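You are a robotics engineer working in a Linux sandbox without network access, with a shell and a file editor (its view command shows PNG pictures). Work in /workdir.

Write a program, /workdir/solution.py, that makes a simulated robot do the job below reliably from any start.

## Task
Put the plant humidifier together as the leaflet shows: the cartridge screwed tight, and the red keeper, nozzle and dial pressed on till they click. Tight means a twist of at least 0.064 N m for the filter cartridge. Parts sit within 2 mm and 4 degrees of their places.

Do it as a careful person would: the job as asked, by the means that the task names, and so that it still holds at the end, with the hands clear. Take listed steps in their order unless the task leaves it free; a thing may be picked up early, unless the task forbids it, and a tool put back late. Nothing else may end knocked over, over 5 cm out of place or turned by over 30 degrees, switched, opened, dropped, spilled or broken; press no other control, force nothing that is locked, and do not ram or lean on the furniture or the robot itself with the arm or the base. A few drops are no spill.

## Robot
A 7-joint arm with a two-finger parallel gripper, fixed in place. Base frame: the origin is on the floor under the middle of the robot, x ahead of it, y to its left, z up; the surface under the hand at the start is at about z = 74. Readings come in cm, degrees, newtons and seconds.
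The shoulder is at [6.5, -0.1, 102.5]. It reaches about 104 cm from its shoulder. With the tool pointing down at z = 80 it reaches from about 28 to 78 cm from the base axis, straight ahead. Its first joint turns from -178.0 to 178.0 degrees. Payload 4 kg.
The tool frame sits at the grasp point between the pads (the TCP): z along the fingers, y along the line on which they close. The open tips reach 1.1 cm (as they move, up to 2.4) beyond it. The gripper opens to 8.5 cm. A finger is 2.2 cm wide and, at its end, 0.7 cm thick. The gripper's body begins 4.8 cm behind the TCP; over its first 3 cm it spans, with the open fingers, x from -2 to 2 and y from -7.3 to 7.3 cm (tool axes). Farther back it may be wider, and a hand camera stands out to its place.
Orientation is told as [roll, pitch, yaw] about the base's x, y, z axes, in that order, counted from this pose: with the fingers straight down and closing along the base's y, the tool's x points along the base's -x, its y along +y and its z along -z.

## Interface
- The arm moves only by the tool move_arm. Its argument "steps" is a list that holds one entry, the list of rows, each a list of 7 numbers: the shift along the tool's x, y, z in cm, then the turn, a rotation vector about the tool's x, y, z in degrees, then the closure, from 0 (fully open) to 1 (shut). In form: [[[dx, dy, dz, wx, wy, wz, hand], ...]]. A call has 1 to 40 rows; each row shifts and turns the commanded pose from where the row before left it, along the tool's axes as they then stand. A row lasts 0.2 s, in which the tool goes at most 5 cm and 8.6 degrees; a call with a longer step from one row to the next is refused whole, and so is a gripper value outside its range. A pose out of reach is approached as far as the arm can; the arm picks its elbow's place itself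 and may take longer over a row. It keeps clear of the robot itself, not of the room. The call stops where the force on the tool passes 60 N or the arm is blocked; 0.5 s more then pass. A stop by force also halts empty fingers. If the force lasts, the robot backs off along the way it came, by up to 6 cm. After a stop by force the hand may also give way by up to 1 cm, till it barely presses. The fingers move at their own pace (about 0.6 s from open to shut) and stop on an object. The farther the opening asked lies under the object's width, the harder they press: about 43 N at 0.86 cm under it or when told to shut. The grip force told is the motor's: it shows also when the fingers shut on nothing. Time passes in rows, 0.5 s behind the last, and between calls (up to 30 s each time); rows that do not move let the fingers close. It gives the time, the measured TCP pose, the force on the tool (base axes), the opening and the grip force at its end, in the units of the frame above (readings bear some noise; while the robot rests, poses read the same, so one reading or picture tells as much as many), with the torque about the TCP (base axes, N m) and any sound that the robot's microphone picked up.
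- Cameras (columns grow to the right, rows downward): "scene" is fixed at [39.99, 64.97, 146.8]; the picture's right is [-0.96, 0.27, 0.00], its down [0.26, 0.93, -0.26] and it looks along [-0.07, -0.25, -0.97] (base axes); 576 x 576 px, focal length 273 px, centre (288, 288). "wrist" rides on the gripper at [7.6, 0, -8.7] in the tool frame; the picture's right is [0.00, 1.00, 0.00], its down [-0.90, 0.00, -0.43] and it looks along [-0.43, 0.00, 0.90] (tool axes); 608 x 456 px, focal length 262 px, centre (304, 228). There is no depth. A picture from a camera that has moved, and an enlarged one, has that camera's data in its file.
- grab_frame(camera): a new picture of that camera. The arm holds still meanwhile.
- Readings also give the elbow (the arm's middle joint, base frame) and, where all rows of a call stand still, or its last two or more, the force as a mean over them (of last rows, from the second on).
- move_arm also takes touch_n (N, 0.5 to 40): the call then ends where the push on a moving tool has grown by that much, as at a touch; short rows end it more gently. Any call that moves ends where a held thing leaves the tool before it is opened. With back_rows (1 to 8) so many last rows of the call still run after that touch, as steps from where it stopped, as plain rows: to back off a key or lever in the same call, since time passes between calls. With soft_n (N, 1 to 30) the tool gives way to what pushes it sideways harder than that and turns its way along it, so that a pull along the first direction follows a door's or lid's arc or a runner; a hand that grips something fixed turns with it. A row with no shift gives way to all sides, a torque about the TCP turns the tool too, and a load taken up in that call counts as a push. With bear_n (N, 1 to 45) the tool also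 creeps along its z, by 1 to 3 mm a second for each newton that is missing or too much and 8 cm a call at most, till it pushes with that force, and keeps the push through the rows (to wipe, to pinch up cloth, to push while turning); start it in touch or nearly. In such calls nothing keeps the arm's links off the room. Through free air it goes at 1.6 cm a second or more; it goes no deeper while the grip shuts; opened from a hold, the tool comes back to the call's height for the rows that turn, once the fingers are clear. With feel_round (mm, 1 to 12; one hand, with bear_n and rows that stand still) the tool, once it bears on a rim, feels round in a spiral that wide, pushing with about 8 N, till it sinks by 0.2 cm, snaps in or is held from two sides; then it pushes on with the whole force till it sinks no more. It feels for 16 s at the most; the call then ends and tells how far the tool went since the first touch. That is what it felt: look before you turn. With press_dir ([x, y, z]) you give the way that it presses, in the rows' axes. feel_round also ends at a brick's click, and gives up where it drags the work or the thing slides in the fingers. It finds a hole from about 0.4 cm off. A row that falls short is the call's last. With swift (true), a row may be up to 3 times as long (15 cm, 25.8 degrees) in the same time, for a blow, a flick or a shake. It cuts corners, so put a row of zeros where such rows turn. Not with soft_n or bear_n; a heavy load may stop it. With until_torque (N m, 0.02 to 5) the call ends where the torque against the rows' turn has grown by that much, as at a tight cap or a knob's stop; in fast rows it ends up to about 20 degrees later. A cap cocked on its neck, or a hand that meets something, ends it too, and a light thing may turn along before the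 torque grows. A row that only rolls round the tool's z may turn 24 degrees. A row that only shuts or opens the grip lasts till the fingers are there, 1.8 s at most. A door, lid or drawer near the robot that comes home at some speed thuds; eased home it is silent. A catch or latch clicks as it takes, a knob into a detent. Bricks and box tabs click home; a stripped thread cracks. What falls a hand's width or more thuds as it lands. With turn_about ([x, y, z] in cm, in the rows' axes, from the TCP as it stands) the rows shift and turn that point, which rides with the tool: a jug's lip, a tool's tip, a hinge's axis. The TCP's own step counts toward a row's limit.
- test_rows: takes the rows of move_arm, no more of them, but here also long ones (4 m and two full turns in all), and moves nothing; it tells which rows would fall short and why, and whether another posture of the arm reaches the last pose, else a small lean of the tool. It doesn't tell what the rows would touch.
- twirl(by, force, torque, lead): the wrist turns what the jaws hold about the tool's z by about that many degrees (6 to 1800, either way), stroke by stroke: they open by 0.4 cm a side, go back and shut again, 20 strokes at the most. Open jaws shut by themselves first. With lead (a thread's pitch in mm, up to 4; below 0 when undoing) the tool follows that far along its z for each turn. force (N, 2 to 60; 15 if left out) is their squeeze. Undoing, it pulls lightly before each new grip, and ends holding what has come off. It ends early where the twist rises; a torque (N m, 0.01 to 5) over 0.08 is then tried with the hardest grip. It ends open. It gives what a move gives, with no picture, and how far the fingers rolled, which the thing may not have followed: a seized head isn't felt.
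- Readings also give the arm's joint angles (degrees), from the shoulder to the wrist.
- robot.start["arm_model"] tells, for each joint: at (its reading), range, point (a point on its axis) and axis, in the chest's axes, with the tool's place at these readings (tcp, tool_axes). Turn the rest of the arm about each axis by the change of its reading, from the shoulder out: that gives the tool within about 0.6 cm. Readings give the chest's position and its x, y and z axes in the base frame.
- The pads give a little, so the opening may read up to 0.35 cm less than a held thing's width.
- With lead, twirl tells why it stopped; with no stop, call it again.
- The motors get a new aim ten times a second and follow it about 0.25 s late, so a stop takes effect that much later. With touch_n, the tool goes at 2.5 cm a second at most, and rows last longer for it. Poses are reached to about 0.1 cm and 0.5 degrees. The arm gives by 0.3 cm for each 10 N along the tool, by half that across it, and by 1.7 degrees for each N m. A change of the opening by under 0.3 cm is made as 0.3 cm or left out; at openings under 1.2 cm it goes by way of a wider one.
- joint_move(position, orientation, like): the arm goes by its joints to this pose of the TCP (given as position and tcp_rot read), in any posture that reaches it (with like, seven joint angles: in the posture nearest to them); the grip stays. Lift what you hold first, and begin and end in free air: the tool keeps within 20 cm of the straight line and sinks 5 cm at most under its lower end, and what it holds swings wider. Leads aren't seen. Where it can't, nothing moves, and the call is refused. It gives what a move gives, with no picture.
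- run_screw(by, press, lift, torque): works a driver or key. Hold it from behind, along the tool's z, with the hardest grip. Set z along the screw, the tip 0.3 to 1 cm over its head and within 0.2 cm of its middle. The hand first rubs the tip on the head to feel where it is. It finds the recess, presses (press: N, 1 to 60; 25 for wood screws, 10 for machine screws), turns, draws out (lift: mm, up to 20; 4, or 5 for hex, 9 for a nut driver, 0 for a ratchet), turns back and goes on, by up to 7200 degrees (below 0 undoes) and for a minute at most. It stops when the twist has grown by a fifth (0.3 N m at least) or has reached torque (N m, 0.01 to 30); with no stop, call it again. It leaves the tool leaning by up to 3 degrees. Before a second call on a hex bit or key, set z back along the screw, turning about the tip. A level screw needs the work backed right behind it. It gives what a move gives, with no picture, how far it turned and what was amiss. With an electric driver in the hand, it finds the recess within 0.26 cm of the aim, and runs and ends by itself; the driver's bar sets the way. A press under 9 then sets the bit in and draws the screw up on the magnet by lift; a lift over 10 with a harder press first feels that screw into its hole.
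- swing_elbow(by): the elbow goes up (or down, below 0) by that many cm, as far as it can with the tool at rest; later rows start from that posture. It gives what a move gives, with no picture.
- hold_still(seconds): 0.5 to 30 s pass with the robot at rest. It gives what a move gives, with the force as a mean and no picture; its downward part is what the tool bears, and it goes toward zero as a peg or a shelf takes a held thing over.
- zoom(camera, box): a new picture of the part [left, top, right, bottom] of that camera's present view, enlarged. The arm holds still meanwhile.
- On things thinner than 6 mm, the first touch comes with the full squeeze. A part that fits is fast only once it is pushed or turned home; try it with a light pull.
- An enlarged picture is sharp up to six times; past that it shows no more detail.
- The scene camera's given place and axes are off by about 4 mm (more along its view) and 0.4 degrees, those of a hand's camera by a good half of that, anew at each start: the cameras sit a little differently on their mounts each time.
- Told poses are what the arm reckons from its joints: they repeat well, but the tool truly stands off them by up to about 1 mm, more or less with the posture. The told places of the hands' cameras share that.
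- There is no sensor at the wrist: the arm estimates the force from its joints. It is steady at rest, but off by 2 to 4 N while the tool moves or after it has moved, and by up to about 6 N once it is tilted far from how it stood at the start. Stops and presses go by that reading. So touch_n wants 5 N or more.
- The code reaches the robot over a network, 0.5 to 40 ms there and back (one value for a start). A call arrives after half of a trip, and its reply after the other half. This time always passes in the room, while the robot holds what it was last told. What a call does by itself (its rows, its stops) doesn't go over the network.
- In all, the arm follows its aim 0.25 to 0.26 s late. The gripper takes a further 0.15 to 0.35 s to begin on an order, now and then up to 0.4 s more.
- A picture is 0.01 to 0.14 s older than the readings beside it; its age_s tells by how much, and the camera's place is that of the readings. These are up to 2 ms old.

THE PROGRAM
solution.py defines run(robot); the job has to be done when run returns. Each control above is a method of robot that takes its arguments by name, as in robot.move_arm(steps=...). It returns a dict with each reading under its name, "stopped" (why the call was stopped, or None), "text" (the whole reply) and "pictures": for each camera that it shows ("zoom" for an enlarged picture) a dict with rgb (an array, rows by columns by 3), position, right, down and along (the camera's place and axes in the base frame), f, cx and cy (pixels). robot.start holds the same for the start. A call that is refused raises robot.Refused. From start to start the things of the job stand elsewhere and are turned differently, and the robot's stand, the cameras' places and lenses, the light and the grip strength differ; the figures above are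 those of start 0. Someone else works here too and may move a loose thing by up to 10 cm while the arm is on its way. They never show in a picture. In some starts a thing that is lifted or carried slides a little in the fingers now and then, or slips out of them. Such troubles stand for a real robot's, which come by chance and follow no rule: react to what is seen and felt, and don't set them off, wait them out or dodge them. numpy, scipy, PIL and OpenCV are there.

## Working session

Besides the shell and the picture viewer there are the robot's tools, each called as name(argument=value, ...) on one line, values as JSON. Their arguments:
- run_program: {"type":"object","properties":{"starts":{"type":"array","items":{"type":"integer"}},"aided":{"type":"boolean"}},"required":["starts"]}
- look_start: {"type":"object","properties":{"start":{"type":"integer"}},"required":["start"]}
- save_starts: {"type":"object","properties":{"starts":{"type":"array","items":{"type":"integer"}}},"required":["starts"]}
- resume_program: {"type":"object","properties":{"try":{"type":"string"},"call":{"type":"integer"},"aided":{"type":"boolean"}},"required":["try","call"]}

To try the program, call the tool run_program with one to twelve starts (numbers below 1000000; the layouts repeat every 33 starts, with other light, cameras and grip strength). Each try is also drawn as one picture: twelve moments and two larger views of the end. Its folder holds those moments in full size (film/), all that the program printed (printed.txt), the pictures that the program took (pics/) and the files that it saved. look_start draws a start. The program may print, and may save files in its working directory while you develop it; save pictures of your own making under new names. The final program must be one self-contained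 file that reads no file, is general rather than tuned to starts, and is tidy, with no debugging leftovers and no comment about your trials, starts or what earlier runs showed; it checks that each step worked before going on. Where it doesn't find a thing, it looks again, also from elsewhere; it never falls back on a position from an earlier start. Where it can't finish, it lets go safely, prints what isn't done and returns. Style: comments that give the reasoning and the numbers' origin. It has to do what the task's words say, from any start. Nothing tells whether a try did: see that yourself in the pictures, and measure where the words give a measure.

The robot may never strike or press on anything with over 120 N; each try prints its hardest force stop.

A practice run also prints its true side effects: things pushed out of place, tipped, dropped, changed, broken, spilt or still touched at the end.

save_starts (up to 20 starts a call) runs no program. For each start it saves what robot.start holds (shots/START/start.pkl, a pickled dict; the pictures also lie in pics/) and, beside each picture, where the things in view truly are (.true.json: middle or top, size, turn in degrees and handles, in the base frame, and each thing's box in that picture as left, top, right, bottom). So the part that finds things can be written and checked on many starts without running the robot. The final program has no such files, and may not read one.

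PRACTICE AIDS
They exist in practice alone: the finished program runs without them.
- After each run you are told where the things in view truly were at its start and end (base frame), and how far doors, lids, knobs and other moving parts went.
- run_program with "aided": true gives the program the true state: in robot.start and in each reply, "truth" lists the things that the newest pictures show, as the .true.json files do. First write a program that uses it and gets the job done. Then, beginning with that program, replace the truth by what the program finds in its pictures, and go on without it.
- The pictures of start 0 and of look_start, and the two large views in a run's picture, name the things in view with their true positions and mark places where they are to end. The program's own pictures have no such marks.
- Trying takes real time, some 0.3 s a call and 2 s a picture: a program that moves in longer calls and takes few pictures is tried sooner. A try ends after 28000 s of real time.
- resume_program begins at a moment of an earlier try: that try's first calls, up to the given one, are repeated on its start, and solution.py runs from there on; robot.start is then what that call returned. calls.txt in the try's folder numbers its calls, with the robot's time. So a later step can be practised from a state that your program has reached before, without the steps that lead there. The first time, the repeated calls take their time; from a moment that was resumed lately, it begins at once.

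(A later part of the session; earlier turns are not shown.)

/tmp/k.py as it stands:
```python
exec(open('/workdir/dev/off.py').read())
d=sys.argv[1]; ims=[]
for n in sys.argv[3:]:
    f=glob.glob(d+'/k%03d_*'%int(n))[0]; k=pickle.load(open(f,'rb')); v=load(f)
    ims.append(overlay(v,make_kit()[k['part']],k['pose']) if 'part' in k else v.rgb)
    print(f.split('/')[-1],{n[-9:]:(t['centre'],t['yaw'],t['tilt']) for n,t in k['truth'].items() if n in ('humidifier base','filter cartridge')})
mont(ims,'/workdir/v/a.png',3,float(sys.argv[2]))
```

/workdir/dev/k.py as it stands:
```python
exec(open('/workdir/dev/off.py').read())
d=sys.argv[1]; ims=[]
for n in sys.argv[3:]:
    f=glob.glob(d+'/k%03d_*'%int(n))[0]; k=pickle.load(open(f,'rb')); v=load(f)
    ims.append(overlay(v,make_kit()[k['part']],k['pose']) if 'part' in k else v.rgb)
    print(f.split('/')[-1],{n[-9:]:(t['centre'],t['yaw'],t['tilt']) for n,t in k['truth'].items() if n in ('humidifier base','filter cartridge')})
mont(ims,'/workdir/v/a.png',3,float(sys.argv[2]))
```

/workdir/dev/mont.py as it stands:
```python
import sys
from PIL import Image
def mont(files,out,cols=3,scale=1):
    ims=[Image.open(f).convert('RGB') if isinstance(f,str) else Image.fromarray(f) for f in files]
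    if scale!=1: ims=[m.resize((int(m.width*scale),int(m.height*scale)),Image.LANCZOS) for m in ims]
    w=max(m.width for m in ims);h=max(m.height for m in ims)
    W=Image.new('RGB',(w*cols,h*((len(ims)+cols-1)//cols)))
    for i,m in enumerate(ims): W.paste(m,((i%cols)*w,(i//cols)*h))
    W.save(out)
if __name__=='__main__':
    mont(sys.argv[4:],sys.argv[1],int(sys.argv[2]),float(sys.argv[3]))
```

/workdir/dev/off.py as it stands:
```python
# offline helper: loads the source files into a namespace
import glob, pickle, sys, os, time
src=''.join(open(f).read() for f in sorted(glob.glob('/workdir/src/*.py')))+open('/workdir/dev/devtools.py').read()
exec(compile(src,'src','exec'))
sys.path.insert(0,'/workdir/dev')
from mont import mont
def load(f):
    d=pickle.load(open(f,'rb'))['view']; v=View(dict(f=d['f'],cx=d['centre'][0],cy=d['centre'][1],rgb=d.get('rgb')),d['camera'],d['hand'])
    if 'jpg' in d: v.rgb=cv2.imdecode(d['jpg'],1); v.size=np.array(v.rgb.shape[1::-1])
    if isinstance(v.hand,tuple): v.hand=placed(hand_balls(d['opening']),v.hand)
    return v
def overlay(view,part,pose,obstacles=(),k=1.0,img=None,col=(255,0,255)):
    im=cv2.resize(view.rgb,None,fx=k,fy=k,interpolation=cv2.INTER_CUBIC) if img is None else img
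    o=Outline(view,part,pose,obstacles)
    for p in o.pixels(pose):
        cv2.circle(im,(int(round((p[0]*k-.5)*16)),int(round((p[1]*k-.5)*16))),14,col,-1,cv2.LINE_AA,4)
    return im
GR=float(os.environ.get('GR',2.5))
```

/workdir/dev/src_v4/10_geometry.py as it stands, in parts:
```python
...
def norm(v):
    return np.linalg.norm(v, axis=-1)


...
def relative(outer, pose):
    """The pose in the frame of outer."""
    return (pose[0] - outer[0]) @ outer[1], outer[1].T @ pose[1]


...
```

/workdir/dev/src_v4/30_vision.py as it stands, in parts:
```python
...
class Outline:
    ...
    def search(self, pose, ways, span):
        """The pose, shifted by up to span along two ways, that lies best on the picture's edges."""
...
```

run_program(starts=[108,109,110,111,112,113,114,115,116,117,118,119], aided=true)

```text
start 108: the program ran to its end; ended at 1091 s after 667 calls; force stops 0; side effects: none; picture: runs/037_start108/film.png
truly, at the start (base frame, cm): humidifier base middle [42.6, 46.4, 77.0], turned 144.0 degrees; float ring middle [25.2, 48.9, 74.7], turned -151.0 degrees; humidifier tank middle [32.4, 64.0, 79.0], turned 31.0 degrees; mist pipe middle [69.1, 40.4, 81.5], turned 142.0 degrees; tank lid middle [52.2, 34.3, 75.4], turned 133.0 degrees; filter cartridge middle [33.7, 30.1, 75.3], turned -24.0 degrees; mist nozzle middle [40.5, 24.4, 75.3], turned 133.0 degrees; mist dial middle [49.1, 22.2, 74.9], turned 71.0 degrees; white name label middle [67.9, 14.8, 78.7], turned -45.0 degrees; purple corm cup middle [72.7, 7.2, 77.6], turned -125.0 degrees; purple name label middle [72.1, 19.1, 78.7], turned -45.0 degrees; white corm cup middle [78.5, 1.4, 77.6], turned 135.0 degrees; label holder middle [70.0, 17.0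, 75.5], turned -45.0 degrees; white corm cup middle [79.1, 13.6, 77.6], turned 175.0 degrees; purple corm cup middle [84.9, 7.8, 77.6], turned -85.0 degrees
truly, at the end (base frame, cm): humidifier base middle [36.4, 43.2, 77.0], turned -90.0 degrees; humidifier tank middle [38.8, 43.2, 83.4], turned 16.0 degrees; mist pipe middle [38.8, 43.2, 84.9], turned 129.0 degrees; tank lid middle [38.8, 43.2, 89.1], turned 153.0 degrees; mist nozzle middle [38.8, 43.2, 92.8], turned 153.0 degrees; mist dial middle [30.0, 43.1, 77.8], turned -134.0 degrees; heat sink middle [6.4, 65.5, 75.5], turned 135.0 degrees; thumb knob middle [18.9, 69.5, 75.3], turned 135.0 degrees; light module middle [-1.8, 64.9, 74.9], turned 135.0 degrees; heat sink middle [12.0, 71.1, 75.5], turned 135.0 degrees
At the keeper: the keeper slipped out of the fingers.
At the lid: the lid slipped out of the fingers.
At the dial: the dial slipped out of the fingers.
The humidifier is put together.

start 109: the program ran to its end; ended at 986 s after 591 calls; force stops 0; side effects: none; picture: runs/037_start109/film.png
truly, at the start (base frame, cm): humidifier base middle [48.0, 44.6, 77.0], turned -36.0 degrees; float ring middle [33.3, 40.6, 74.7], turned -15.0 degrees; humidifier tank middle [36.8, 61.7, 79.0], turned -117.0 degrees; mist pipe middle [69.4, 35.0, 81.5], turned 104.0 degrees; tank lid middle [59.9, 26.6, 75.4], turned -63.0 degrees; float keeper middle [47.5, 23.5, 74.7], turned -151.0 degrees; filter cartridge middle [56.7, 37.4, 75.3], turned -140.0 degrees; mist nozzle middle [63.6, 43.2, 75.3], turned -164.0 degrees; mist dial middle [37.4, 35.1, 74.9], turned 161.0 degrees; white name label middle [75.0, 14.8, 78.7], turned -45.0 degrees; purple name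 label middle [79.2, 19.1, 78.7], turned -45.0 degrees; label holder middle [77.1, 17.0, 75.5], turned -45.0 degrees
truly, at the end (base frame, cm): humidifier base middle [48.1, 44.8, 77.0], turned -42.0 degrees; humidifier tank middle [49.6, 46.5, 83.4], turned -134.0 degrees; mist pipe middle [49.7, 46.6, 84.9], turned 123.0 degrees; tank lid middle [49.6, 46.5, 89.1], turned -43.0 degrees; mist nozzle middle [49.7, 46.6, 92.8], turned -153.0 degrees; mist dial middle [43.9, 40.0, 77.8], turned -20.0 degrees; heat sink middle [13.5, 65.5, 75.5], turned 135.0 degrees
The humidifier is put together.

start 110: the program ran to its end; ended at 984 s after 602 calls; force stops 0; side effects: none; picture: runs/037_start110/film.png
truly, at the start (base frame, cm): humidifier base middle [55.2, 46.7, 77.0], turned -34.0 degrees; float ring middle [42.5, 29.3, 74.7], turned 74.0 degrees; humidifier tank middle [36.0, 59.1, 79.0], turned 58.0 degrees; mist pipe middle [67.5, 36.3, 81.5], turned 168.0 degrees; tank lid middle [59.7, 28.7, 75.4], turned -128.0 degrees; float keeper middle [48.8, 33.0, 74.7], turned 21.0 degrees; filter cartridge middle [44.0, 36.4, 75.3], turned -46.0 degrees; mist nozzle middle [69.8, 45.2, 75.3], turned -149.0 degrees; mist dial middle [35.1, 34.0, 74.9], turned -2.0 degrees; white name label middle [75.0, 14.8, 78.7], turned -45.0 degrees; purple corm cup middle [79.8, 7.2, 77.6], turned -125.0 degrees; purple name label middle [79.2, 19.1, 78.7], turned -45.0 degrees; label holder middle [77.1, 17.0, 75.5], turned -45.0 degrees; white corm cup middle [85.6, 1.4, 77.6], turned 135.0 degrees; white corm cup middle [86.1, 13.6, 77.6], turned 175.0 degrees; purple corm cup middle [91.9, 7.8, 77.6], turned -85.0 degrees
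truly, at the end (base frame, cm): humidifier base middle [34.1, 44.4, 77.0], turned -86.0 degrees; humidifier tank middle [36.5, 44.5, 83.4], turned 51.0 degrees; mist pipe middle [36.5, 44.6, 84.9], turned -167.0 degrees; tank lid middle [36.5, 44.5, 89.1], turned -100.0 degrees; mist nozzle middle [36.5, 44.6, 92.8], turned -129.0 degrees; mist dial middle [27.7, 44.0, 77.8], turned -151.0 degrees; heat sink middle [13.5, 65.5, 75.5], turned 135.0 degrees; light module middle [5.2, 64.9, 74.9], turned 135.0 degrees; heat sink middle [19.0, 71.1, 75.5], turned 135.0 degrees; thumb knob middle [26.0, 69.5, 75.3], turned 135.0 degrees
The humidifier is put together.

start 111: the program ran to its end; ended at 1019 s after 637 calls; force stops 0; side effects: none; picture: runs/037_start111/film.png
truly, at the start (base frame, cm): humidifier base middle [40.0, 39.3, 77.0], turned -40.0 degrees; float ring middle [43.9, 27.5, 74.7], turned 135.0 degrees; humidifier tank middle [26.4, 52.9, 79.0], turned 160.0 degrees; mist pipe middle [55.3, 21.5, 81.5], turned 157.0 degrees; tank lid middle [51.6, 31.6, 75.4], turned 135.0 degrees; float keeper middle [27.2, 34.8, 74.7], turned -112.0 degrees; filter cartridge middle [36.2, 18.7, 75.3], turned -18.0 degrees; mist nozzle middle [47.6, 12.0, 75.3], turned -158.0 degrees; mist dial middle [41.1, 16.1, 74.9], turned -163.0 degrees; thumb knob middle [18.9, 62.4, 75.3], turned 135.0 degrees; heat sink middle [6.4, 58.5, 75.5], turned 135.0 degrees; thumb knob middle [24.2, 67.7, 75.3], turned 135.0 degrees; heat sink middle [12.0, 64.0, 75.5], turned 135.0 degrees
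truly, at the end (base frame, cm): humidifier base middle [38.7, 42.7, 77.0], turned -86.0 degrees; humidifier tank middle [41.0, 42.9, 83.4], turned 141.0 degrees; mist pipe middle [41.0, 42.9, 84.9], turned 177.0 degrees; tank lid middle [41.0, 42.9, 89.1], turned 172.0 degrees; mist nozzle middle [41.0, 42.9, 92.8], turned -119.0 degrees; mist dial middle [32.3, 42.2, 77.8], turned -42.0 degrees; heat sink middle [6.4, 58.5, 75.5], turned 135.0 degrees; thumb knob middle [18.9, 62.4, 75.3], turned 135.0 degrees; heat sink middle [12.0, 64.0, 75.5], turned 135.0 degrees; light module middle [-1.8, 57.8, 74.9], turned 135.0 degrees; thumb knob middle [24.2, 67.7, 75.3], turned 135.0 degrees; lamp shade middle [17.3, 69.6, 76.2], turned 135.0 degrees
At the lid: the lid slipped out of the fingers.
The humidifier is put together.

start 112: the program ran to its end; ended at 960 s after 586 calls; force stops 0; side effects: none; picture: runs/037_start112/film.png
truly, at the start (base frame, cm): humidifier base middle [55.7, 37.1, 77.0], turned -57.0 degrees; float ring middle [45.8, 22.0, 74.7], turned 175.0 degrees; humidifier tank middle [37.0, 52.2, 79.0], turned -116.0 degrees; mist pipe middle [79.6, 33.8, 81.5], turned 151.0 degrees; tank lid middle [67.8, 26.3, 75.4], turned 133.0 degrees; float keeper middle [58.1, 16.9, 74.7], turned -179.0 degrees; filter cartridge middle [32.8, 34.1, 75.3], turned -134.0 degrees; mist nozzle middle [64.3, 15.0, 75.3], turned -150.0 degrees; mist dial middle [44.4, 41.4, 74.9], turned 32.0 degrees; light module middle [12.3, 57.8, 74.9], turned 135.0 degrees; heat sink middle [20.6, 58.5, 75.5], turned 135.0 degrees; heat sink middle [26.1, 64.0, 75.5], turned 135.0 degrees; pot saucer middle [4.6, 69.7, 75.7], turned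 -45.0 degrees; thumb knob middle [33.0, 62.4, 75.3], turned 135.0 degrees; lamp shade middle [31.4, 69.6, 76.2], turned 135.0 degrees
truly, at the end (base frame, cm): humidifier base middle [55.7, 37.1, 77.0], turned -58.0 degrees; humidifier tank middle [57.7, 38.4, 83.4], turned -135.0 degrees; mist pipe middle [57.7, 38.4, 84.9], turned 133.0 degrees; tank lid middle [57.7, 38.4, 89.1], turned 101.0 degrees; mist nozzle middle [57.7, 38.4, 92.8], turned 9.0 degrees; mist dial middle [50.3, 33.7, 77.8], turned -8.0 degrees; heat sink middle [20.6, 58.5, 75.5], turned 135.0 degrees; thumb knob middle [33.0, 62.4, 75.3], turned 135.0 degrees; light module middle [12.3, 57.8, 74.9], turned 135.0 degrees; heat sink middle [26.1, 64.0, 75.5], turned 135.0 degrees
At the lid: the lid slipped out of the fingers.
The humidifier is put together.

start 113: the program ran to its end; ended at 1192 s after 788 calls; force stops 0; side effects: none; picture: runs/037_start113/film.png
truly, at the start (base frame, cm): humidifier base middle [33.0, 44.6, 77.0], turned -43.0 degrees; float ring middle [51.1, 46.4, 74.7], turned 54.0 degrees; humidifier tank middle [19.6, 54.1, 79.0], turned -83.0 degrees; mist pipe middle [58.9, 41.3, 81.5], turned 164.0 degrees; tank lid middle [47.2, 30.4, 75.4], turned 131.0 degrees; float keeper middle [37.1, 33.8, 74.7], turned -14.0 degrees; filter cartridge middle [25.9, 27.9, 75.3], turned -168.0 degrees; mist nozzle middle [37.8, 22.8, 75.3], turned 23.0 degrees; mist dial middle [48.0, 57.1, 74.9], turned 145.0 degrees
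truly, at the end (base frame, cm): humidifier base middle [33.0, 44.6, 77.0], turned -45.0 degrees; humidifier tank middle [34.8, 46.3, 83.4], turned -96.0 degrees; mist pipe middle [34.7, 46.3, 84.9], turned -177.0 degrees; tank lid middle [34.8, 46.3, 89.1], turned 162.0 degrees; mist nozzle middle [46.4, 62.3, 76.1], turned 6.0 degrees; mist dial middle [48.0, 57.1, 74.9], turned 145.0 degrees; white name label middle [60.8, 14.8, 78.7], turned -45.0 degrees
At the tank: the tank slipped out of the fingers.
At the nozzle: the nozzle is no longer where it was.
At the nozzle: the nozzle is no longer where it was.
At the nozzle: the nozzle is no longer where it was.
At the nozzle: the nozzle is no longer where it was.
At the nozzle: the nozzle is no longer where it was.
At the nozzle: the nozzle is no longer where it was.
Not done: nozzle, dial.

start 114: the program ran to its end; ended at 988 s after 587 calls; force stops 0; side effects: none; picture: runs/037_start114/film.png
truly, at the start (base frame, cm): humidifier base middle [62.6, 22.5, 77.0], turned -169.0 degrees; float ring middle [39.4, -13.3, 74.7], turned 173.0 degrees; humidifier tank middle [44.1, 34.3, 79.0], turned 126.0 degrees; mist pipe middle [64.4, -3.4, 81.5], turned 94.0 degrees; tank lid middle [50.3, -10.9, 75.4], turned 107.0 degrees; float keeper middle [40.7, -4.0, 74.7], turned 93.0 degrees; filter cartridge middle [40.0, 19.5, 75.3], turned 39.0 degrees; mist nozzle middle [42.1, 11.4, 75.3], turned 148.0 degrees; mist dial middle [61.3, -8.4, 74.9], turned 65.0 degrees; white name label middle [53.5, -32.5, 78.7], turned -90.0 degrees; purple name label middle [59.5, -32.5, 78.7], turned -90.0 degrees; label holder middle [56.5, -32.5, 75.5], turned -90.0 degrees; purple corm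 cup middle [51.5, -41.3, 77.6], turned -170.0 degrees; white corm cup middle [60.5, -41.3, 77.6], turned 130.0 degrees
truly, at the end (base frame, cm): humidifier base middle [62.5, 22.4, 77.0], turned -169.0 degrees; humidifier tank middle [63.0, 20.0, 83.4], turned 103.0 degrees; mist pipe middle [63.0, 20.0, 84.9], turned 111.0 degrees; tank lid middle [63.0, 20.0, 89.1], turned 134.0 degrees; mist nozzle middle [63.0, 20.0, 92.8], turned 98.0 degrees; mist dial middle [61.3, 28.7, 77.8], turned 176.0 degrees; thumb knob middle [57.5, 40.8, 75.3], turned 90.0 degrees; heat sink middle [45.9, 46.8, 75.5], turned 90.0 degrees; heat sink middle [53.7, 46.8, 75.5], turned 90.0 degrees; thumb knob middle [65.0, 40.8, 75.3], turned 90.0 degrees
The humidifier is put together.

start 115: the program ran to its end; ended at 942 s after 589 calls; force stops 0; side effects: none; picture: runs/037_start115/film.png
truly, at the start (base frame, cm): humidifier base middle [42.0, 43.2, 77.0], turned 136.0 degrees; float ring middle [28.8, 54.5, 74.7], turned -64.0 degrees; humidifier tank middle [35.1, 63.1, 79.0], turned 49.0 degrees; mist pipe middle [58.0, 46.6, 81.5], turned 132.0 degrees; tank lid middle [54.2, 34.2, 75.4], turned 112.0 degrees; float keeper middle [40.0, 29.3, 74.7], turned 8.0 degrees; filter cartridge middle [23.3, 45.7, 75.3], turned -142.0 degrees; mist nozzle middle [46.6, 26.2, 75.3], turned 44.0 degrees; mist dial middle [55.2, 51.5, 74.9], turned 168.0 degrees
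truly, at the end (base frame, cm): humidifier base middle [38.1, 41.4, 77.0], turned -86.0 degrees; humidifier tank middle [40.4, 41.6, 83.4], turned 34.0 degrees; mist pipe middle [40.4, 41.6, 84.9], turned 140.0 degrees; tank lid middle [40.4, 41.6, 89.1], turned 126.0 degrees; mist nozzle middle [40.4, 41.6, 92.8], turned 61.0 degrees; mist dial middle [31.7, 41.1, 77.8], turned 104.0 degrees; heat sink middle [10.0, 69.1, 75.5], turned 135.0 degrees
The humidifier is put together.

start 116: the program ran to its end; ended at 952 s after 576 calls; force stops 0; side effects: none; picture: runs/037_start116/film.png
truly, at the start (base frame, cm): humidifier base middle [51.4, 43.4, 77.0], turned -38.0 degrees; float ring middle [56.0, 10.4, 74.7], turned -51.0 degrees; humidifier tank middle [39.1, 57.5, 79.0], turned 152.0 degrees; mist pipe middle [71.7, 34.2, 81.5], turned 144.0 degrees; tank lid middle [56.6, 24.9, 75.4], turned 40.0 degrees; float keeper middle [34.2, 43.6, 74.7], turned -163.0 degrees; filter cartridge middle [27.6, 44.5, 75.3], turned -158.0 degrees; mist nozzle middle [45.8, 29.2, 75.3], turned -103.0 degrees; mist dial middle [68.1, 29.9, 74.9], turned 152.0 degrees; white name label middle [78.5, 11.3, 78.7], turned -45.0 degrees
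truly, at the end (base frame, cm): humidifier base middle [51.4, 43.8, 77.0], turned -47.0 degrees; humidifier tank middle [53.0, 45.4, 83.4], turned 135.0 degrees; mist pipe middle [53.1, 45.4, 84.9], turned 157.0 degrees; tank lid middle [53.0, 45.4, 89.1], turned 55.0 degrees; mist nozzle middle [53.1, 45.4, 92.8], turned -96.0 degrees; mist dial middle [46.7, 39.5, 77.8], turned -146.0 degrees; heat sink middle [17.0, 62.0, 75.5], turned 135.0 degrees; thumb knob middle [29.5, 66.0, 75.3], turned 135.0 degrees; light module middle [8.8, 61.4, 74.9], turned 135.0 degrees; heat sink middle [22.6, 67.5, 75.5], turned 135.0 degrees
The humidifier is put together.

start 117: the program ran to its end; ended at 994 s after 623 calls; force stops 0; side effects: none; picture: runs/037_start117/film.png
truly, at the start (base frame, cm): humidifier base middle [42.1, 37.6, 77.0], turned -42.0 degrees; float ring middle [47.3, 26.6, 74.7], turned 48.0 degrees; humidifier tank middle [32.5, 57.2, 79.0], turned -46.0 degrees; mist pipe middle [66.4, 39.8, 81.5], turned 170.0 degrees; tank lid middle [56.2, 30.1, 75.4], turned 130.0 degrees; float keeper middle [34.4, 28.7, 74.7], turned -34.0 degrees; filter cartridge middle [25.0, 40.2, 75.3], turned 69.0 degrees; mist nozzle middle [49.4, 18.2, 75.3], turned 90.0 degrees; mist dial middle [57.1, 51.2, 74.9], turned 9.0 degrees; thumb knob middle [22.4, 66.0, 75.3], turned 135.0 degrees; heat sink middle [10.0, 62.0, 75.5], turned 135.0 degrees; heat sink middle [15.5, 67.5, 75.5], turned 135.0 degrees
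truly, at the end (base frame, cm): humidifier base middle [41.2, 38.9, 77.0], turned -92.0 degrees; humidifier tank middle [43.6, 38.8, 83.4], turned -65.0 degrees; mist pipe middle [43.6, 38.7, 84.9], turned -177.0 degrees; tank lid middle [43.6, 38.7, 89.1], turned 161.0 degrees; mist nozzle middle [43.6, 38.7, 92.8], turned 114.0 degrees; mist dial middle [34.8, 39.1, 77.8], turned -60.0 degrees; heat sink middle [10.0, 62.0, 75.5], turned 135.0 degrees; thumb knob middle [22.4, 66.0, 75.3], turned 135.0 degrees; heat sink middle [15.5, 67.5, 75.5], turned 135.0 degrees; light module middle [1.7, 61.4, 74.9], turned 135.0 degrees
The humidifier is put together.

start 118: the program ran to its end; ended at 1051 s after 658 calls; force stops 0; side effects: none; picture: runs/037_start118/film.png
truly, at the start (base frame, cm): humidifier base middle [51.7, 49.4, 77.0], turned -27.0 degrees; float ring middle [29.1, 55.5, 74.7], turned 96.0 degrees; humidifier tank middle [40.5, 66.4, 79.0], turned 9.0 degrees; mist pipe middle [73.8, 42.7, 81.5], turned 125.0 degrees; tank lid middle [61.9, 36.9, 75.4], turned -142.0 degrees; float keeper middle [30.8, 46.6, 74.7], turned 74.0 degrees; filter cartridge middle [36.2, 43.3, 75.3], turned -96.0 degrees; mist nozzle middle [49.3, 27.7, 75.3], turned 55.0 degrees; mist dial middle [39.3, 36.5, 74.9], turned 86.0 degrees; heat sink middle [17.0, 69.1, 75.5], turned 135.0 degrees; light module middle [8.8, 68.4, 74.9], turned 135.0 degrees; heat sink middle [22.6, 74.6, 75.5], turned 135.0 degrees; thumb knob middle [29.5, 73.0, 75.3], turned 135.0 degrees
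truly, at the end (base frame, cm): humidifier base middle [47.4, 43.2, 77.0], turned 2.0 degrees; humidifier tank middle [47.3, 45.5, 83.4], turned -4.0 degrees; mist pipe middle [47.3, 45.5, 84.9], turned 110.0 degrees; tank lid middle [47.3, 45.5, 89.1], turned -130.0 degrees; mist nozzle middle [47.3, 45.5, 92.8], turned 70.0 degrees; mist dial middle [47.6, 36.8, 77.8], turned -131.0 degrees
The humidifier is put together.

start 119: the program ran to its end; ended at 998 s after 597 calls; force stops 0; side effects: none; picture: runs/037_start119/film.png
truly, at the start (base frame, cm): humidifier base middle [51.5, 40.0, 77.0], turned -43.0 degrees; float ring middle [75.1, 37.9, 74.7], turned 33.0 degrees; humidifier tank middle [40.7, 55.5, 79.0], turned 34.0 degrees; mist pipe middle [67.5, 39.4, 81.5], turned 107.0 degrees; tank lid middle [59.4, 26.0, 75.4], turned 122.0 degrees; float keeper middle [31.5, 47.2, 74.7], turned 151.0 degrees; filter cartridge middle [55.3, 54.2, 75.3], turned -13.0 degrees; mist nozzle middle [56.4, 12.4, 75.3], turned 133.0 degrees; mist dial middle [52.6, 18.5, 74.9], turned -56.0 degrees
truly, at the end (base frame, cm): humidifier base middle [51.5, 40.3, 77.0], turned -48.0 degrees; humidifier tank middle [53.3, 41.9, 83.4], turned 17.0 degrees; mist pipe middle [53.3, 41.9, 84.9], turned 116.0 degrees; tank lid middle [53.3, 41.9, 89.1], turned 138.0 degrees; mist nozzle middle [53.3, 41.9, 92.8], turned 175.0 degrees; mist dial middle [46.7, 36.0, 77.8], turned -170.0 degrees; heat sink middle [17.0, 62.0, 75.5], turned 135.0 degrees; thumb knob middle [29.5, 66.0, 75.3], turned 135.0 degrees; light module middle [8.8, 61.4, 74.9], turned 135.0 degrees; heat sink middle [22.6, 67.5, 75.5], turned 135.0 degrees
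The humidifier is put together.
```

```bash
cd /workdir; awk '/DONE lid/{f=1} f' runs/037_start113/log.txt | grep -v "measure.* \(base\|dial\|tank\) " | cut -c1-190 | head -90; grep -h "TROUBLE\|TRUTH" runs/037_start1*/log.txt | cut -c1-150
```

```text
 461 DONE lid 754.50
 462   measure #131 lid sup 0.82 fill 0.86/0.00 moved [-0.01  0.04  0.  ] turn 0.0 ERR [ 0.04 -0.08 -0.1 ] ang 0 tilt 0
 465   station 34.71 42.12 -0.06 missing []
 467   measure #134 nozzle sup 0.80 fill 1.00/0.00 moved [-0.01 -0.01  0.  ] turn 0.0 ERR [-0.01  0.06 -0.05] ang 0 tilt 0
 468 move nozzle 0.31 tilt -5.00 None
 477   measure #138 nozzle sup 0.71 fill 1.00/0.00 moved [ 0.01 -0.09  0.  ] turn 0.0 ERR [ 0.   -0.03 -0.05] ang 0 tilt 0
 485   took nozzle 3.31 43.50 miss [ 0.02 -0.03 -0.02]
 485   inward 6 9.19 14.50 [0.  7.5 1.5]
 487   peek 4 0 0
 490   grip #139 nozzle sup 0.44 fill None moved [-0.1  -0.16  0.02] turn 0.2 ERR [-0.15 -0.28 -0.51] ang 0 tilt 1
 491   measure #140 pipe sup 0.82 fill 0.30/0.00 moved [ 0.11 -0.28  0.  ] turn 0.0 ERR [ 0.03 -0.03 -0.1 ] ang 0 tilt 0
 496   grip #141 nozzle sup 0.48 fill None moved [-0.2  -0.24  0.09] turn 11.6 ERR [-0.31 -0.5  -0.46] ang 12 tilt 1
 500   above [-0.01 -0.01  0.44]
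 502   down [0.06 0.05 0.76] [-0.3 -0.9  0.7] True
 504   press 10.00 21.00 0.76 [0.2 0.1 9.6] False
 506   press 14.00 20.99 0.75 [ 0.4 -0.4 13.9] False
 508   press 18.00 20.99 0.75 [ 0.1  0.1 17.7] False
 514   down [0.02 0.04 0.74] [-0.7 -0.8 -0.6] True
 516   press 10.00 20.97 0.73 [-0.2 -1.   8.8] False
 518   press 14.00 20.97 0.73 [ 0.  -0.8 14.5] False
 520   press 18.00 20.98 0.74 [-0.1 -0.3 18.2] False
 523    < 860.00 [35.14, 46.24, 94.88] [-0.2, 6.7, -122.4] F [-1.46, 0.22, 7.89] M [-0.49, -0.01, 0.02] w 3.31 43.30 ['the tool went since the first touch: [0.21, -0.19, 0.02]']
 524   felt [ 0.19 -0.2   0.74] [-2.3  1.   6.2]
 528   down [ 0.1  -0.14  0.71] [-0.3 -0.3 -1.3] True
 530   press 10.00 20.97 0.73 [-0.7  0.4  9.4] False
 532   press 14.00 20.97 0.73 [-0.6  0.3 13.8] False
 534   press 18.00 20.73 0.49 [-0.1  0.9 15.4] False
 536   press 19.40 20.63 0.39 [-0.4  1.2 17.2] False
 538   press 23.90 20.62 0.37 [ 0.5  0.7 22.8] False
 540   press 28.40 20.60 0.35 [ 0.3  0.6 26.4] False
 542   press 32.90 19.09 -1.16 [-0.9 -0.7 13.4] False
 548 NOT FAST nozzle 892.10
 549   measure #142 nozzle sup 0.28 fill 0.33/0.00 moved [-0.05  0.4   0.  ] turn 0.0 ERR [-11.72 -15.64  16.65] ang 0 tilt 37 REJECT
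 551   across 5 [ 46.  -4. -11. 123.  -3.  31.   3.] off [-12.   0. -11.   0.  -3.  -0.   3.]
 552   station 58.44 41.97 -0.24 missing []
 559   measure #146 nozzle sup 0.41 fill 0.16/0.00 moved [ 0.14 -0.12  0.  ] turn 0.0 ERR [-11.57 -16.09  16.65] ang 0 tilt 37
 561   across 4 [ 44.  -4. -13. 123.  -2.  31.   3.] off [-14.   0. -13.  -0.  -2.  -0.   3.]
 562   station 58.50 42.01 -0.15 missing []
 571   measure #150 nozzle sup 0.14 fill 0.11/0.00 moved [-0.53 -0.03  0.  ] turn 0.0 ERR [-12.16 -16.    16.65] ang 0 tilt 37 REJECT
 571 TROUBLE the nozzle is no longer where it was 
 573   across 6 [ 45.  -4. -12. 123.  -2.  31.   2.] off [-13.   0. -12.  -0.  -2.   0.   2.]
 574   station 58.37 42.07 -0.22 missing []
 581   measure #154 nozzle sup 0.22 fill 0.10/0.00 moved [-0.4 -0.1  0. ] turn 0.0 ERR [-12.14 -15.94  16.65] ang 0 tilt 37 REJECT
 581 TROUBLE the nozzle is no longer where it was 
 583   across 6 [ 43.  -4. -14. 122.  -3.  32.   3.] off [-15.   0. -14.  -1.  -3.   0.   3.]
 584   station 58.53 42.03 -0.18 missing []
 591   measure #158 nozzle sup 0.24 fill 0.10/0.00 moved [-0.42 -0.07  0.  ] turn 0.0 ERR [-12.13 -16.02  16.65] ang 0 tilt 37 REJECT
 591 TROUBLE the nozzle is no longer where it was 
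 593   across 6 [ 44.  -4. -13. 122.  -2.  32.   2.] off [-14.   1. -13.  -1.  -2.   1.   2.]
 594   station 58.51 42.18 -0.20 missing []
 601   measure #162 nozzle sup 0.27 fill 0.14/0.00 moved [-0.41  0.09  0.  ] turn 0.0 ERR [-12.11 -15.87  16.65] ang 0 tilt 37 REJECT
 601 TROUBLE the nozzle is no longer where it was 
 604   station 73.28 62.15 -45.03 missing []
 608   across 8 [ 52.  37. -14.  58.   8.  90.  -5.] off [ -6.   1. -14.  -0.   8.   0.  -5.]
 611   measure #166 nozzle sup 0.28 fill 0.26/0.00 moved [0.41 0.12 0.  ] turn 0.0 ERR [-11.15 -15.92  16.65] ang 0 tilt 37 REJECT
 611 TROUBLE the nozzle is no longer where it was 
 614   station 73.09 62.18 -44.99 missing []
 618   across 11 [ 48.  35. -20.  64.  12.  83.  22.] off [-10.   1. -20.  -0.  12.   0.  -8.]
 623   measure #170 nozzle sup 0.30 fill 0.17/0.00 moved [0.16 0.47 0.  ] turn 0.0 ERR [-11.4  -15.63  16.65] ang 0 tilt 37
 629   press 10.00 21.25 None [0.6 0.5 0.2] False
 634   measure #171 nozzle sup 0.31 fill 0.33/0.00 moved [0.32 0.49 0.  ] turn 0.0 ERR [-11.24 -15.61  16.65] ang 0 tilt 37 REJECT
 636   across 11 [ 95.  30.  13.  77.  21.  58. -65.] off [ 8.  0. 13. -0. -8. -2.  6.]
 637   station 73.22 62.18 -45.02 missing []
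 641   across 8 [ 40.  16. -16.  96.  -2.  49.  19.] off [-12.   1. -16.  -0.   7.  -1.  -6.]
 644   measure #175 nozzle sup 0.43 fill 0.08/0.00 moved [-0.02 -0.01  0.  ] turn 0.0 ERR [-11.56 -16.11  16.65] ang 0 tilt 37
 646   across 8 [ 95.  30.  13.  78.  22.  57. -66.] off [ 8.  0. 13.  0. -8. -2.  6.]
 647   station 73.16 62.14 -45.06 missing []
 654   measure #179 nozzle sup 0.32 fill 0.20/0.00 moved [0.16 0.48 0.  ] turn 0.0 ERR [-11.35 -15.59  16.65] ang 0 tilt 37
 660   press 10.00 21.13 None [-0.5  0.  -1.1] False
 665   measure #180 nozzle sup 0.27 fill 0.07/0.00 moved [0.13 0.57 0.  ] turn 0.0 ERR [-11.38 -15.5   16.65] ang 0 tilt 37 REJECT
 668   station 58.03 42.11 -44.98 missing []
 675   measure #184 nozzle sup 0.44 fill 0.21/0.00 moved [ 0.11 -0.18  0.  ] turn 0.0 ERR [-11.6  -16.11  16.65] ang 0 tilt 37
 678   station 58.41 41.96 0.09 missing []
 682   across 7 [ 52.  34. -13.  64.   7.  83.  25.] off [ -7.   1. -13.   0.   7.   0.  -5.]
 685   measure #188 nozzle sup 0.29 fill 0.35/0.00 moved [0.23 0.42 0.  ] turn 0.0 ERR [-11.38 -15.56  16.65] ang 0 tilt 37 REJECT
 685 TROUBLE the nozzle is no longer where it was 
 687   across 7 [ 46.  -4. -11. 123.  -3.  32.   3.] off [-13.   0. -11.  -0.  -3.   0.   3.]
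 688   station 58.22 42.00 0.13 missing []
 695   measure #192 nozzle sup 0.32 fill 0.29/0.00 moved [ 0.51 -0.21  0.  ] turn 0.0 ERR [-11.21 -16.18  16.65] ang 0 tilt 37
 701   press 10.00 21.30 None [ 1.9 -0.8 -0.7] False
 703   press 17.00 20.85 None [ 1.4 -0.7  9.5] False
 708   measure #193 nozzle sup 0.32 fill 0.42/0.00 moved [ 0.74 -0.24  0.  ] turn 0.0 ERR [-10.98 -16.21  16.65] ang 0 tilt 37 REJECT
 710   across 7 [ 46.  -4. -12. 122.  -1.  32.   1.] off [-13.   0. -12.  -1.  -1.   0.   1.]
 711   station 58.52 42.11 -0.51 missing []
 715   across 4 [ 42.  15. -12.  99.  -8.  43.  24.] off [-10.   1. -12.  -0.   5.  -0.  -4.]
 718   measure #197 nozzle sup 0.46 fill 0.24/0.00 moved [ 0.15 -0.06  0.  ] turn 0.0 ERR [-11.52 -16.01  16.65] ang 0 tilt 37
 720   across 5 [  7.   8. -32. 111. -29.  52.  82.] off [-28.   2. -32.  -1.   5.  -2.  -4.]
 724   straightened [32.1, 6.4, -3.2, 112.1, -34.3, 54.9, 87.0]
 725   station 58.27 41.98 45.48 missing []
 729   across 16 [ 67.  34.  18.  64. -10.  83. -38.] off [ 9.  0. 18.  0. -9.  1.  7.]
 172 TROUBLE the keeper slipped out of the fingers 
 175   TRUTH moved float keeper [13.7, 60.3, 74.7] [22.2, 55.6, 74.7] last seen at call 162
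 458 TROUBLE the lid slipped out of the fingers 
 591 TROUBLE the dial slipped out of the fingers 
 594   TRUTH moved mist dial [49.1, 22.2, 74.9] [45.7, 31.4, 74.9] last seen at call 581
 445 TROUBLE the lid slipped out of the fingers 
 395 TROUBLE the lid slipped out of the fingers 
 398   TRUTH moved tank lid [67.8, 26.3, 75.4] [68.1, 24.6, 75.4] last seen at call 385
 112   TRUTH moved tank lid [47.2, 30.4, 75.4] [52.1, 32.1, 75.4] last seen at call 109
 284 TROUBLE the tank slipped out of the fingers 
 571 TROUBLE the nozzle is no longer where it was 
 581 TROUBLE the nozzle is no longer where it was 
 591 TROUBLE the nozzle is no longer where it was 
 601 TROUBLE the nozzle is no longer where it was 
 611 TROUBLE the nozzle is no longer where it was 
 685 TROUBLE the nozzle is no longer where it was 
 120   TRUTH moved tank lid [50.3, -10.9, 75.4] [51.7, -5.0, 75.4] last seen at call 117
```

```bash
cd /workdir && python3 dev/k.py runs/037_start113 0.75 139 141 142 146 150 175
```

```text
k139_grip_nozzle.pkl {'fier base': ([33.0, 44.6, 77.0], -45.0, 0), 'cartridge': ([37.0, 44.1, 79.0], 56.0, 0)}
k141_grip_nozzle.pkl {'fier base': ([33.0, 44.6, 77.0], -45.0, 0), 'cartridge': ([37.0, 44.1, 79.0], 56.0, 0)}
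k142_measure_nozzle.pkl {'fier base': ([33.0, 44.6, 77.0], -45.0, 0), 'cartridge': ([37.0, 44.1, 79.0], 56.0, 0)}
k146_measure_nozzle.pkl {'fier base': ([33.0, 44.6, 77.0], -45.0, 0), 'cartridge': ([37.0, 44.1, 79.0], 56.0, 0)}
k150_measure_nozzle.pkl {'fier base': ([33.0, 44.6, 77.0], -45.0, 0), 'cartridge': ([37.0, 44.1, 79.0], 56.0, 0)}
k175_measure_nozzle.pkl {'fier base': ([33.0, 44.6, 77.0], -45.0, 0), 'cartridge': ([37.0, 44.1, 79.0], 56.0, 0)}
```

View /workdir/v/a.png

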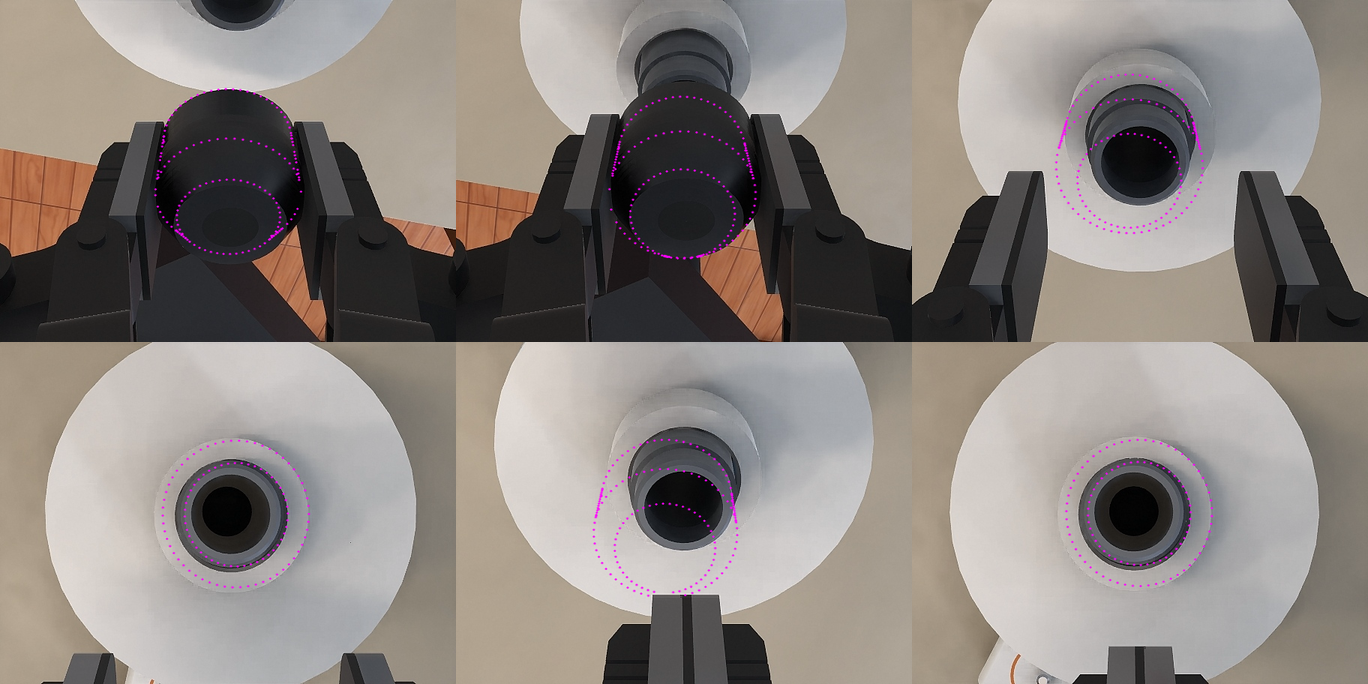

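```bash
cd /workdir && cat > dev/t_gerr.py <<'EOF'
import glob,re,sys
import numpy as np
for f in sorted(glob.glob('/workdir/runs/0*/log.txt')):
    if int(f.split('/')[3][:3])<int(sys.argv[1]): continue
    for l in open(f):
        m=re.search(r'grip #(\d+) (.*?) sup ([\d.]+).*moved \[(.*?)\] turn ([\d.]+) ERR \[(.*?)\] ang (\d+) tilt (\d+)',l)
        if not m: continue
        mv,e=np.array(m.group(4).split(),float),np.array(m.group(6).split(),float)
        if np.linalg.norm(mv)>0.3 or np.linalg.norm(e)>0.33 or float(m.group(5))>3: print(f.split('/')[3],m.group(1),m.group(2),m.group(3),'moved',mv,'turn',m.group(5),'ERR',e,'ang',m.group(7),'tilt',m.group(8))
EOF
python3 dev/t_gerr.py 31; grep -h "grip #.*nozzle" runs/03[157]*/log.txt | awk '{print $6}' | sort | tr '\n' ' '
```

```text
031_start55 50 keeper 0.90 moved [-0.01 -0.07 -0.25] turn 0.3 ERR [ 0.19 -0.08 -0.3 ] ang 0 tilt 0
032_start22 31 float ring 0.66 moved [ 0.09 -0.17  0.05] turn 0.4 ERR [ 0.1  -0.19 -0.31] ang 1 tilt 1
033_start1 95 keeper 0.61 moved [ 0.   -0.18 -0.05] turn 0.6 ERR [-0.05 -0.34 -0.09] ang 0 tilt 3
033_start1 227 dial 0.61 moved [0.02 0.02 0.02] turn 0.6 ERR [ 0.11 -0.12 -0.46] ang 90 tilt 91
035_start105 99 cartridge 0.81 moved [ 0.02  0.02 -0.32] turn 0.4 ERR [0.03 0.01 0.11] ang 0 tilt 0
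035_start106 125 cartridge 0.50 moved [ 0.03  0.06 -0.89] turn 0.1 ERR [ 0.07 -0.07 -0.91] ang 0 tilt 12
035_start106 127 cartridge 0.49 moved [ 0.   -0.03  0.01] turn 0.2 ERR [ 0.01 -0.14 -0.91] ang 0 tilt 14
035_start26 103 cartridge 0.76 moved [ 0.    0.05 -0.31] turn 0.4 ERR [ 0.    0.   -0.02] ang 0 tilt 0
035_start26 117 tank 0.74 moved [ 0.01 -0.01 -0.45] turn 0.2 ERR [0.03 0.   0.02] ang 0 tilt 0
035_start28 135 tank 0.75 moved [-0.   -0.07 -0.33] turn 0.3 ERR [-0.   -0.03  0.1 ] ang 0 tilt 0
036_start24 93 cartridge 0.77 moved [-0.02 -0.05 -0.52] turn 0.5 ERR [-0.06 -0.04 -0.23] ang 1 tilt 0
037_start113 139 nozzle 0.44 moved [-0.1  -0.16  0.02] turn 0.2 ERR [-0.15 -0.28 -0.51] ang 0 tilt 1
037_start113 141 nozzle 0.48 moved [-0.2  -0.24  0.09] turn 11.6 ERR [-0.31 -0.5  -0.46] ang 12 tilt 1
037_start114 72 cartridge 0.69 moved [ 0.03  0.12 -0.37] turn 0.1 ERR [ 0.06  0.1  -0.4 ] ang 0 tilt 0
0.44 0.48 0.60 0.64 0.64 0.66 0.67 0.68 0.69 0.69 0.70 0.70 0.70 0.71 0.72 0.72 0.72 0.72 0.72 0.73 0.73 0.73 0.73 0.74 0.74 0.74 0.74 0.74 0.75 0.75 0.76 0.76 0.76 0.76 0.76 0.76 0.76 0.77 0.77 0.77 0.77 0.77 0.77 0.77 0.78 0.78 0.78 0.79 0.79 0.79 0.79 0.80 0.80 0.80 0.80 0.80 0.80 0.81 0.81 0.82 0.83 0.84 0.85 0.85 
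```

```bash
cd /workdir && sed -n '478,492p' runs/037_start113/calls.txt | cut -c1-400; ls runs/037_start113 | head -20; python3 - <<'EOF'
exec(open('/workdir/dev/off.py').read())
for n in (138,139,141):
    f=glob.glob('/workdir/runs/037_start113/k%03d*'%n)[0]; d=pickle.load(open(f,'rb'))
    t=d['truth']['mist nozzle']; print(n,t['centre'],t['tilt'],t.get('size'),d['hand'] and (d['hand'][0], relative(d['hand'],(np.array(t['centre']),np.eye(3)))[0], relative(d['hand'],(d['guess'][0]+1.35*Z,np.eye(3)))[0]))
EOF
```

```text
478 780.3 s hold_still
479 782.8 s move_arm
480 784.0 s hold_still
481 784.7 s move_arm
482 785.9 s hold_still
483 787.0 s move_arm
484 788.2 s hold_still
485 792.3 s move_arm
486 793.5 s hold_still
487 799.7 s move_arm
488 800.9 s hold_still
489 800.9 s zoom
490 802.1 s zoom
491 804.2 s move_arm
492 805.4 s hold_still
calls.txt
film
film.png
k001_survey.pkl
k002_measure_base.pkl
k003_measure_float_ring.pkl
k004_measure_keeper.pkl
k005_measure_cartridge.pkl
k006_measure_pipe.pkl
k007_measure_lid.pkl
k008_measure_nozzle.pkl
k009_measure_dial.pkl
k010_survey.pkl
k011_measure_tank.pkl
k012_survey.pkl
k013_cal_base.pkl
k014_glance.pkl
k015_cal_base.pkl
k016_cal_base.pkl
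k017_cal_base.pkl
138 [37.8, 22.8, 75.3] 0 [3.4, 3.4, 2.7] None
139 [32.6, 43.3, 95.3] 1 [3.4, 3.4, 2.7] (array([32.58, 43.24, 96.19]), array([ 0.14, -0.01,  0.88]), array([0.06, 0.  , 1.42]))
141 [34.8, 46.5, 95.4] 1 [3.4, 3.4, 2.7] (array([34.82, 46.46, 96.24]), array([ 0.1 , -0.04,  0.83]), array([-0.13,  0.  ,  1.41]))
```

```bash
cd /workdir && cat dev/t_slide.py | head -60; python3 - <<'EOF'
import glob,re,collections
import numpy as np
G=collections.defaultdict(list); M=collections.defaultdict(list)
for f in sorted(glob.glob('/workdir/runs/0*/log.txt')):
    if int(f.split('/')[3][:3])<31: continue
    for l in open(f):
        m=re.search(r'grip #(\d+) (.*?) sup ([\d.]+)',l)
        if m: G[m.group(2)].append(float(m.group(3)))
        m=re.search(r'measure #(\d+) (.*?) sup ([\d.]+) fill ([\d.]+)/([\d.]+).*ERR \[(.*?)\]',l)
        if m and 'REJECT' not in l and float(m.group(3))<=0.55:
            e=np.linalg.norm(np.array(m.group(6).split(),float))
            M[m.group(2)].append((float(m.group(4)),float(m.group(3)),round(e,1),f.split('/')[3][:3]+'s'+f.split('/')[3][9:],int(m.group(1))))
for n in G: print(n,len(G[n]),np.sort(G[n])[:8],np.median(G[n]))
for n in M: print(n,len(M[n]),sorted(M[n])[:14])
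EOF
```

```text
exec(open('/workdir/dev/off.py').read())
kit=make_kit()
for d in sys.argv[1:]:
    for f in sorted(glob.glob(d+'/k*_grip*.pkl')):
        k=pickle.load(open(f,'rb')); p=kit[k['part']]
        if TRUE[p.name] not in k['truth']: continue
        t=k['truth'][TRUE[p.name]]; g=k['guess']; h,tilt=heading_and_tilt(k['hand'][1])
        e=np.array(t['centre'])-(g[0]+g[1][:,2]*p.height/2)
        ang=abs(t['tilt']-angle_between(g[1][:,2],Z))
        if norm(e)>.25 or ang>2.5: print(f[5:-4],'fwd/side/up',e@turn(Z*h),'tilt',t['tilt'],'guess %.0f'%angle_between(g[1][:,2],Z),'hand %.0f'%tilt,'sup %.2f'%k['support'])
base 29 [0.68 0.7  0.7  0.72 0.73 0.73 0.75 0.75] 0.78
float ring 94 [0.66 0.7  0.73 0.74 0.75 0.76 0.76 0.76] 0.83
keeper 101 [0.61 0.62 0.68 0.68 0.68 0.68 0.7  0.7 ] 0.81
cartridge 168 [0.49 0.5  0.56 0.61 0.61 0.63 0.65 0.65] 0.78
tank 88 [0.67 0.69 0.69 0.7  0.71 0.71 0.72 0.72] 0.79
pipe 90 [0.65 0.74 0.77 0.77 0.78 0.81 0.81 0.82] 0.88
lid 88 [0.69 0.7  0.7  0.7  0.7  0.71 0.71 0.72] 0.785
nozzle 86 [0.44 0.48 0.6  0.6  0.62 0.64 0.64 0.65] 0.76
dial 91 [0.57 0.58 0.61 0.63 0.67 0.67 0.68 0.68] 0.76
nozzle 35 [(0.0, 0.36, np.float64(15.6), '035s24', 368), (0.08, 0.41, np.float64(25.8), '037s113', 215), (0.08, 0.43, np.float64(25.9), '037s113', 175), (0.16, 0.41, np.float64(25.9), '037s113', 146), (0.17, 0.3, np.float64(25.5), '037s113', 170), (0.17, 0.31, np.float64(25.4), '037s113', 210), (0.2, 0.32, np.float64(25.5), '037s113', 179), (0.21, 0.44, np.float64(25.9), '037s113', 184), (0.24, 0.46, np.float64(25.8), '037s113', 197), (0.27, 0.41, np.float64(25.8), '037s113', 206), (0.29, 0.32, np.float64(25.8), '037s113', 192), (0.3, 0.52, np.float64(40.2), '035s24', 433), (0.34, 0.31, np.float64(25.5), '037s113', 201), (0.34, 0.51, np.float64(40.2),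 '035s24', 548)]
pipe 1 [(0.93, 0.46, np.float64(8.8), '032s1', 172)]
dial 9 [(0.64, 0.5, np.float64(0.2), '037s115', 154), (0.64, 0.54, np.float64(0.1), '035s26', 167), (0.94, 0.55, np.float64(0.3), '032s1', 232), (0.96, 0.54, np.float64(0.1), '033s1', 221), (0.97, 0.55, np.float64(0.2), '033s37', 179), (0.99, 0.53, np.float64(0.3), '033s1', 224), (1.0, 0.47, np.float64(0.1), '032s1', 235), (1.0, 0.54, np.float64(0.2), '032s1', 259), (1.0, 0.55, np.float64(0.2), '032s1', 247)]
tank 1 [(0.83, 0.45, np.float64(0.4), '033s1', 5)]
base 3 [(0.36, 0.5, np.float64(0.3), '037s118', 164), (0.57, 0.53, np.float64(0.0), '035s106', 50), (0.73, 0.54, np.float64(0.5), '035s106', 144)]
```

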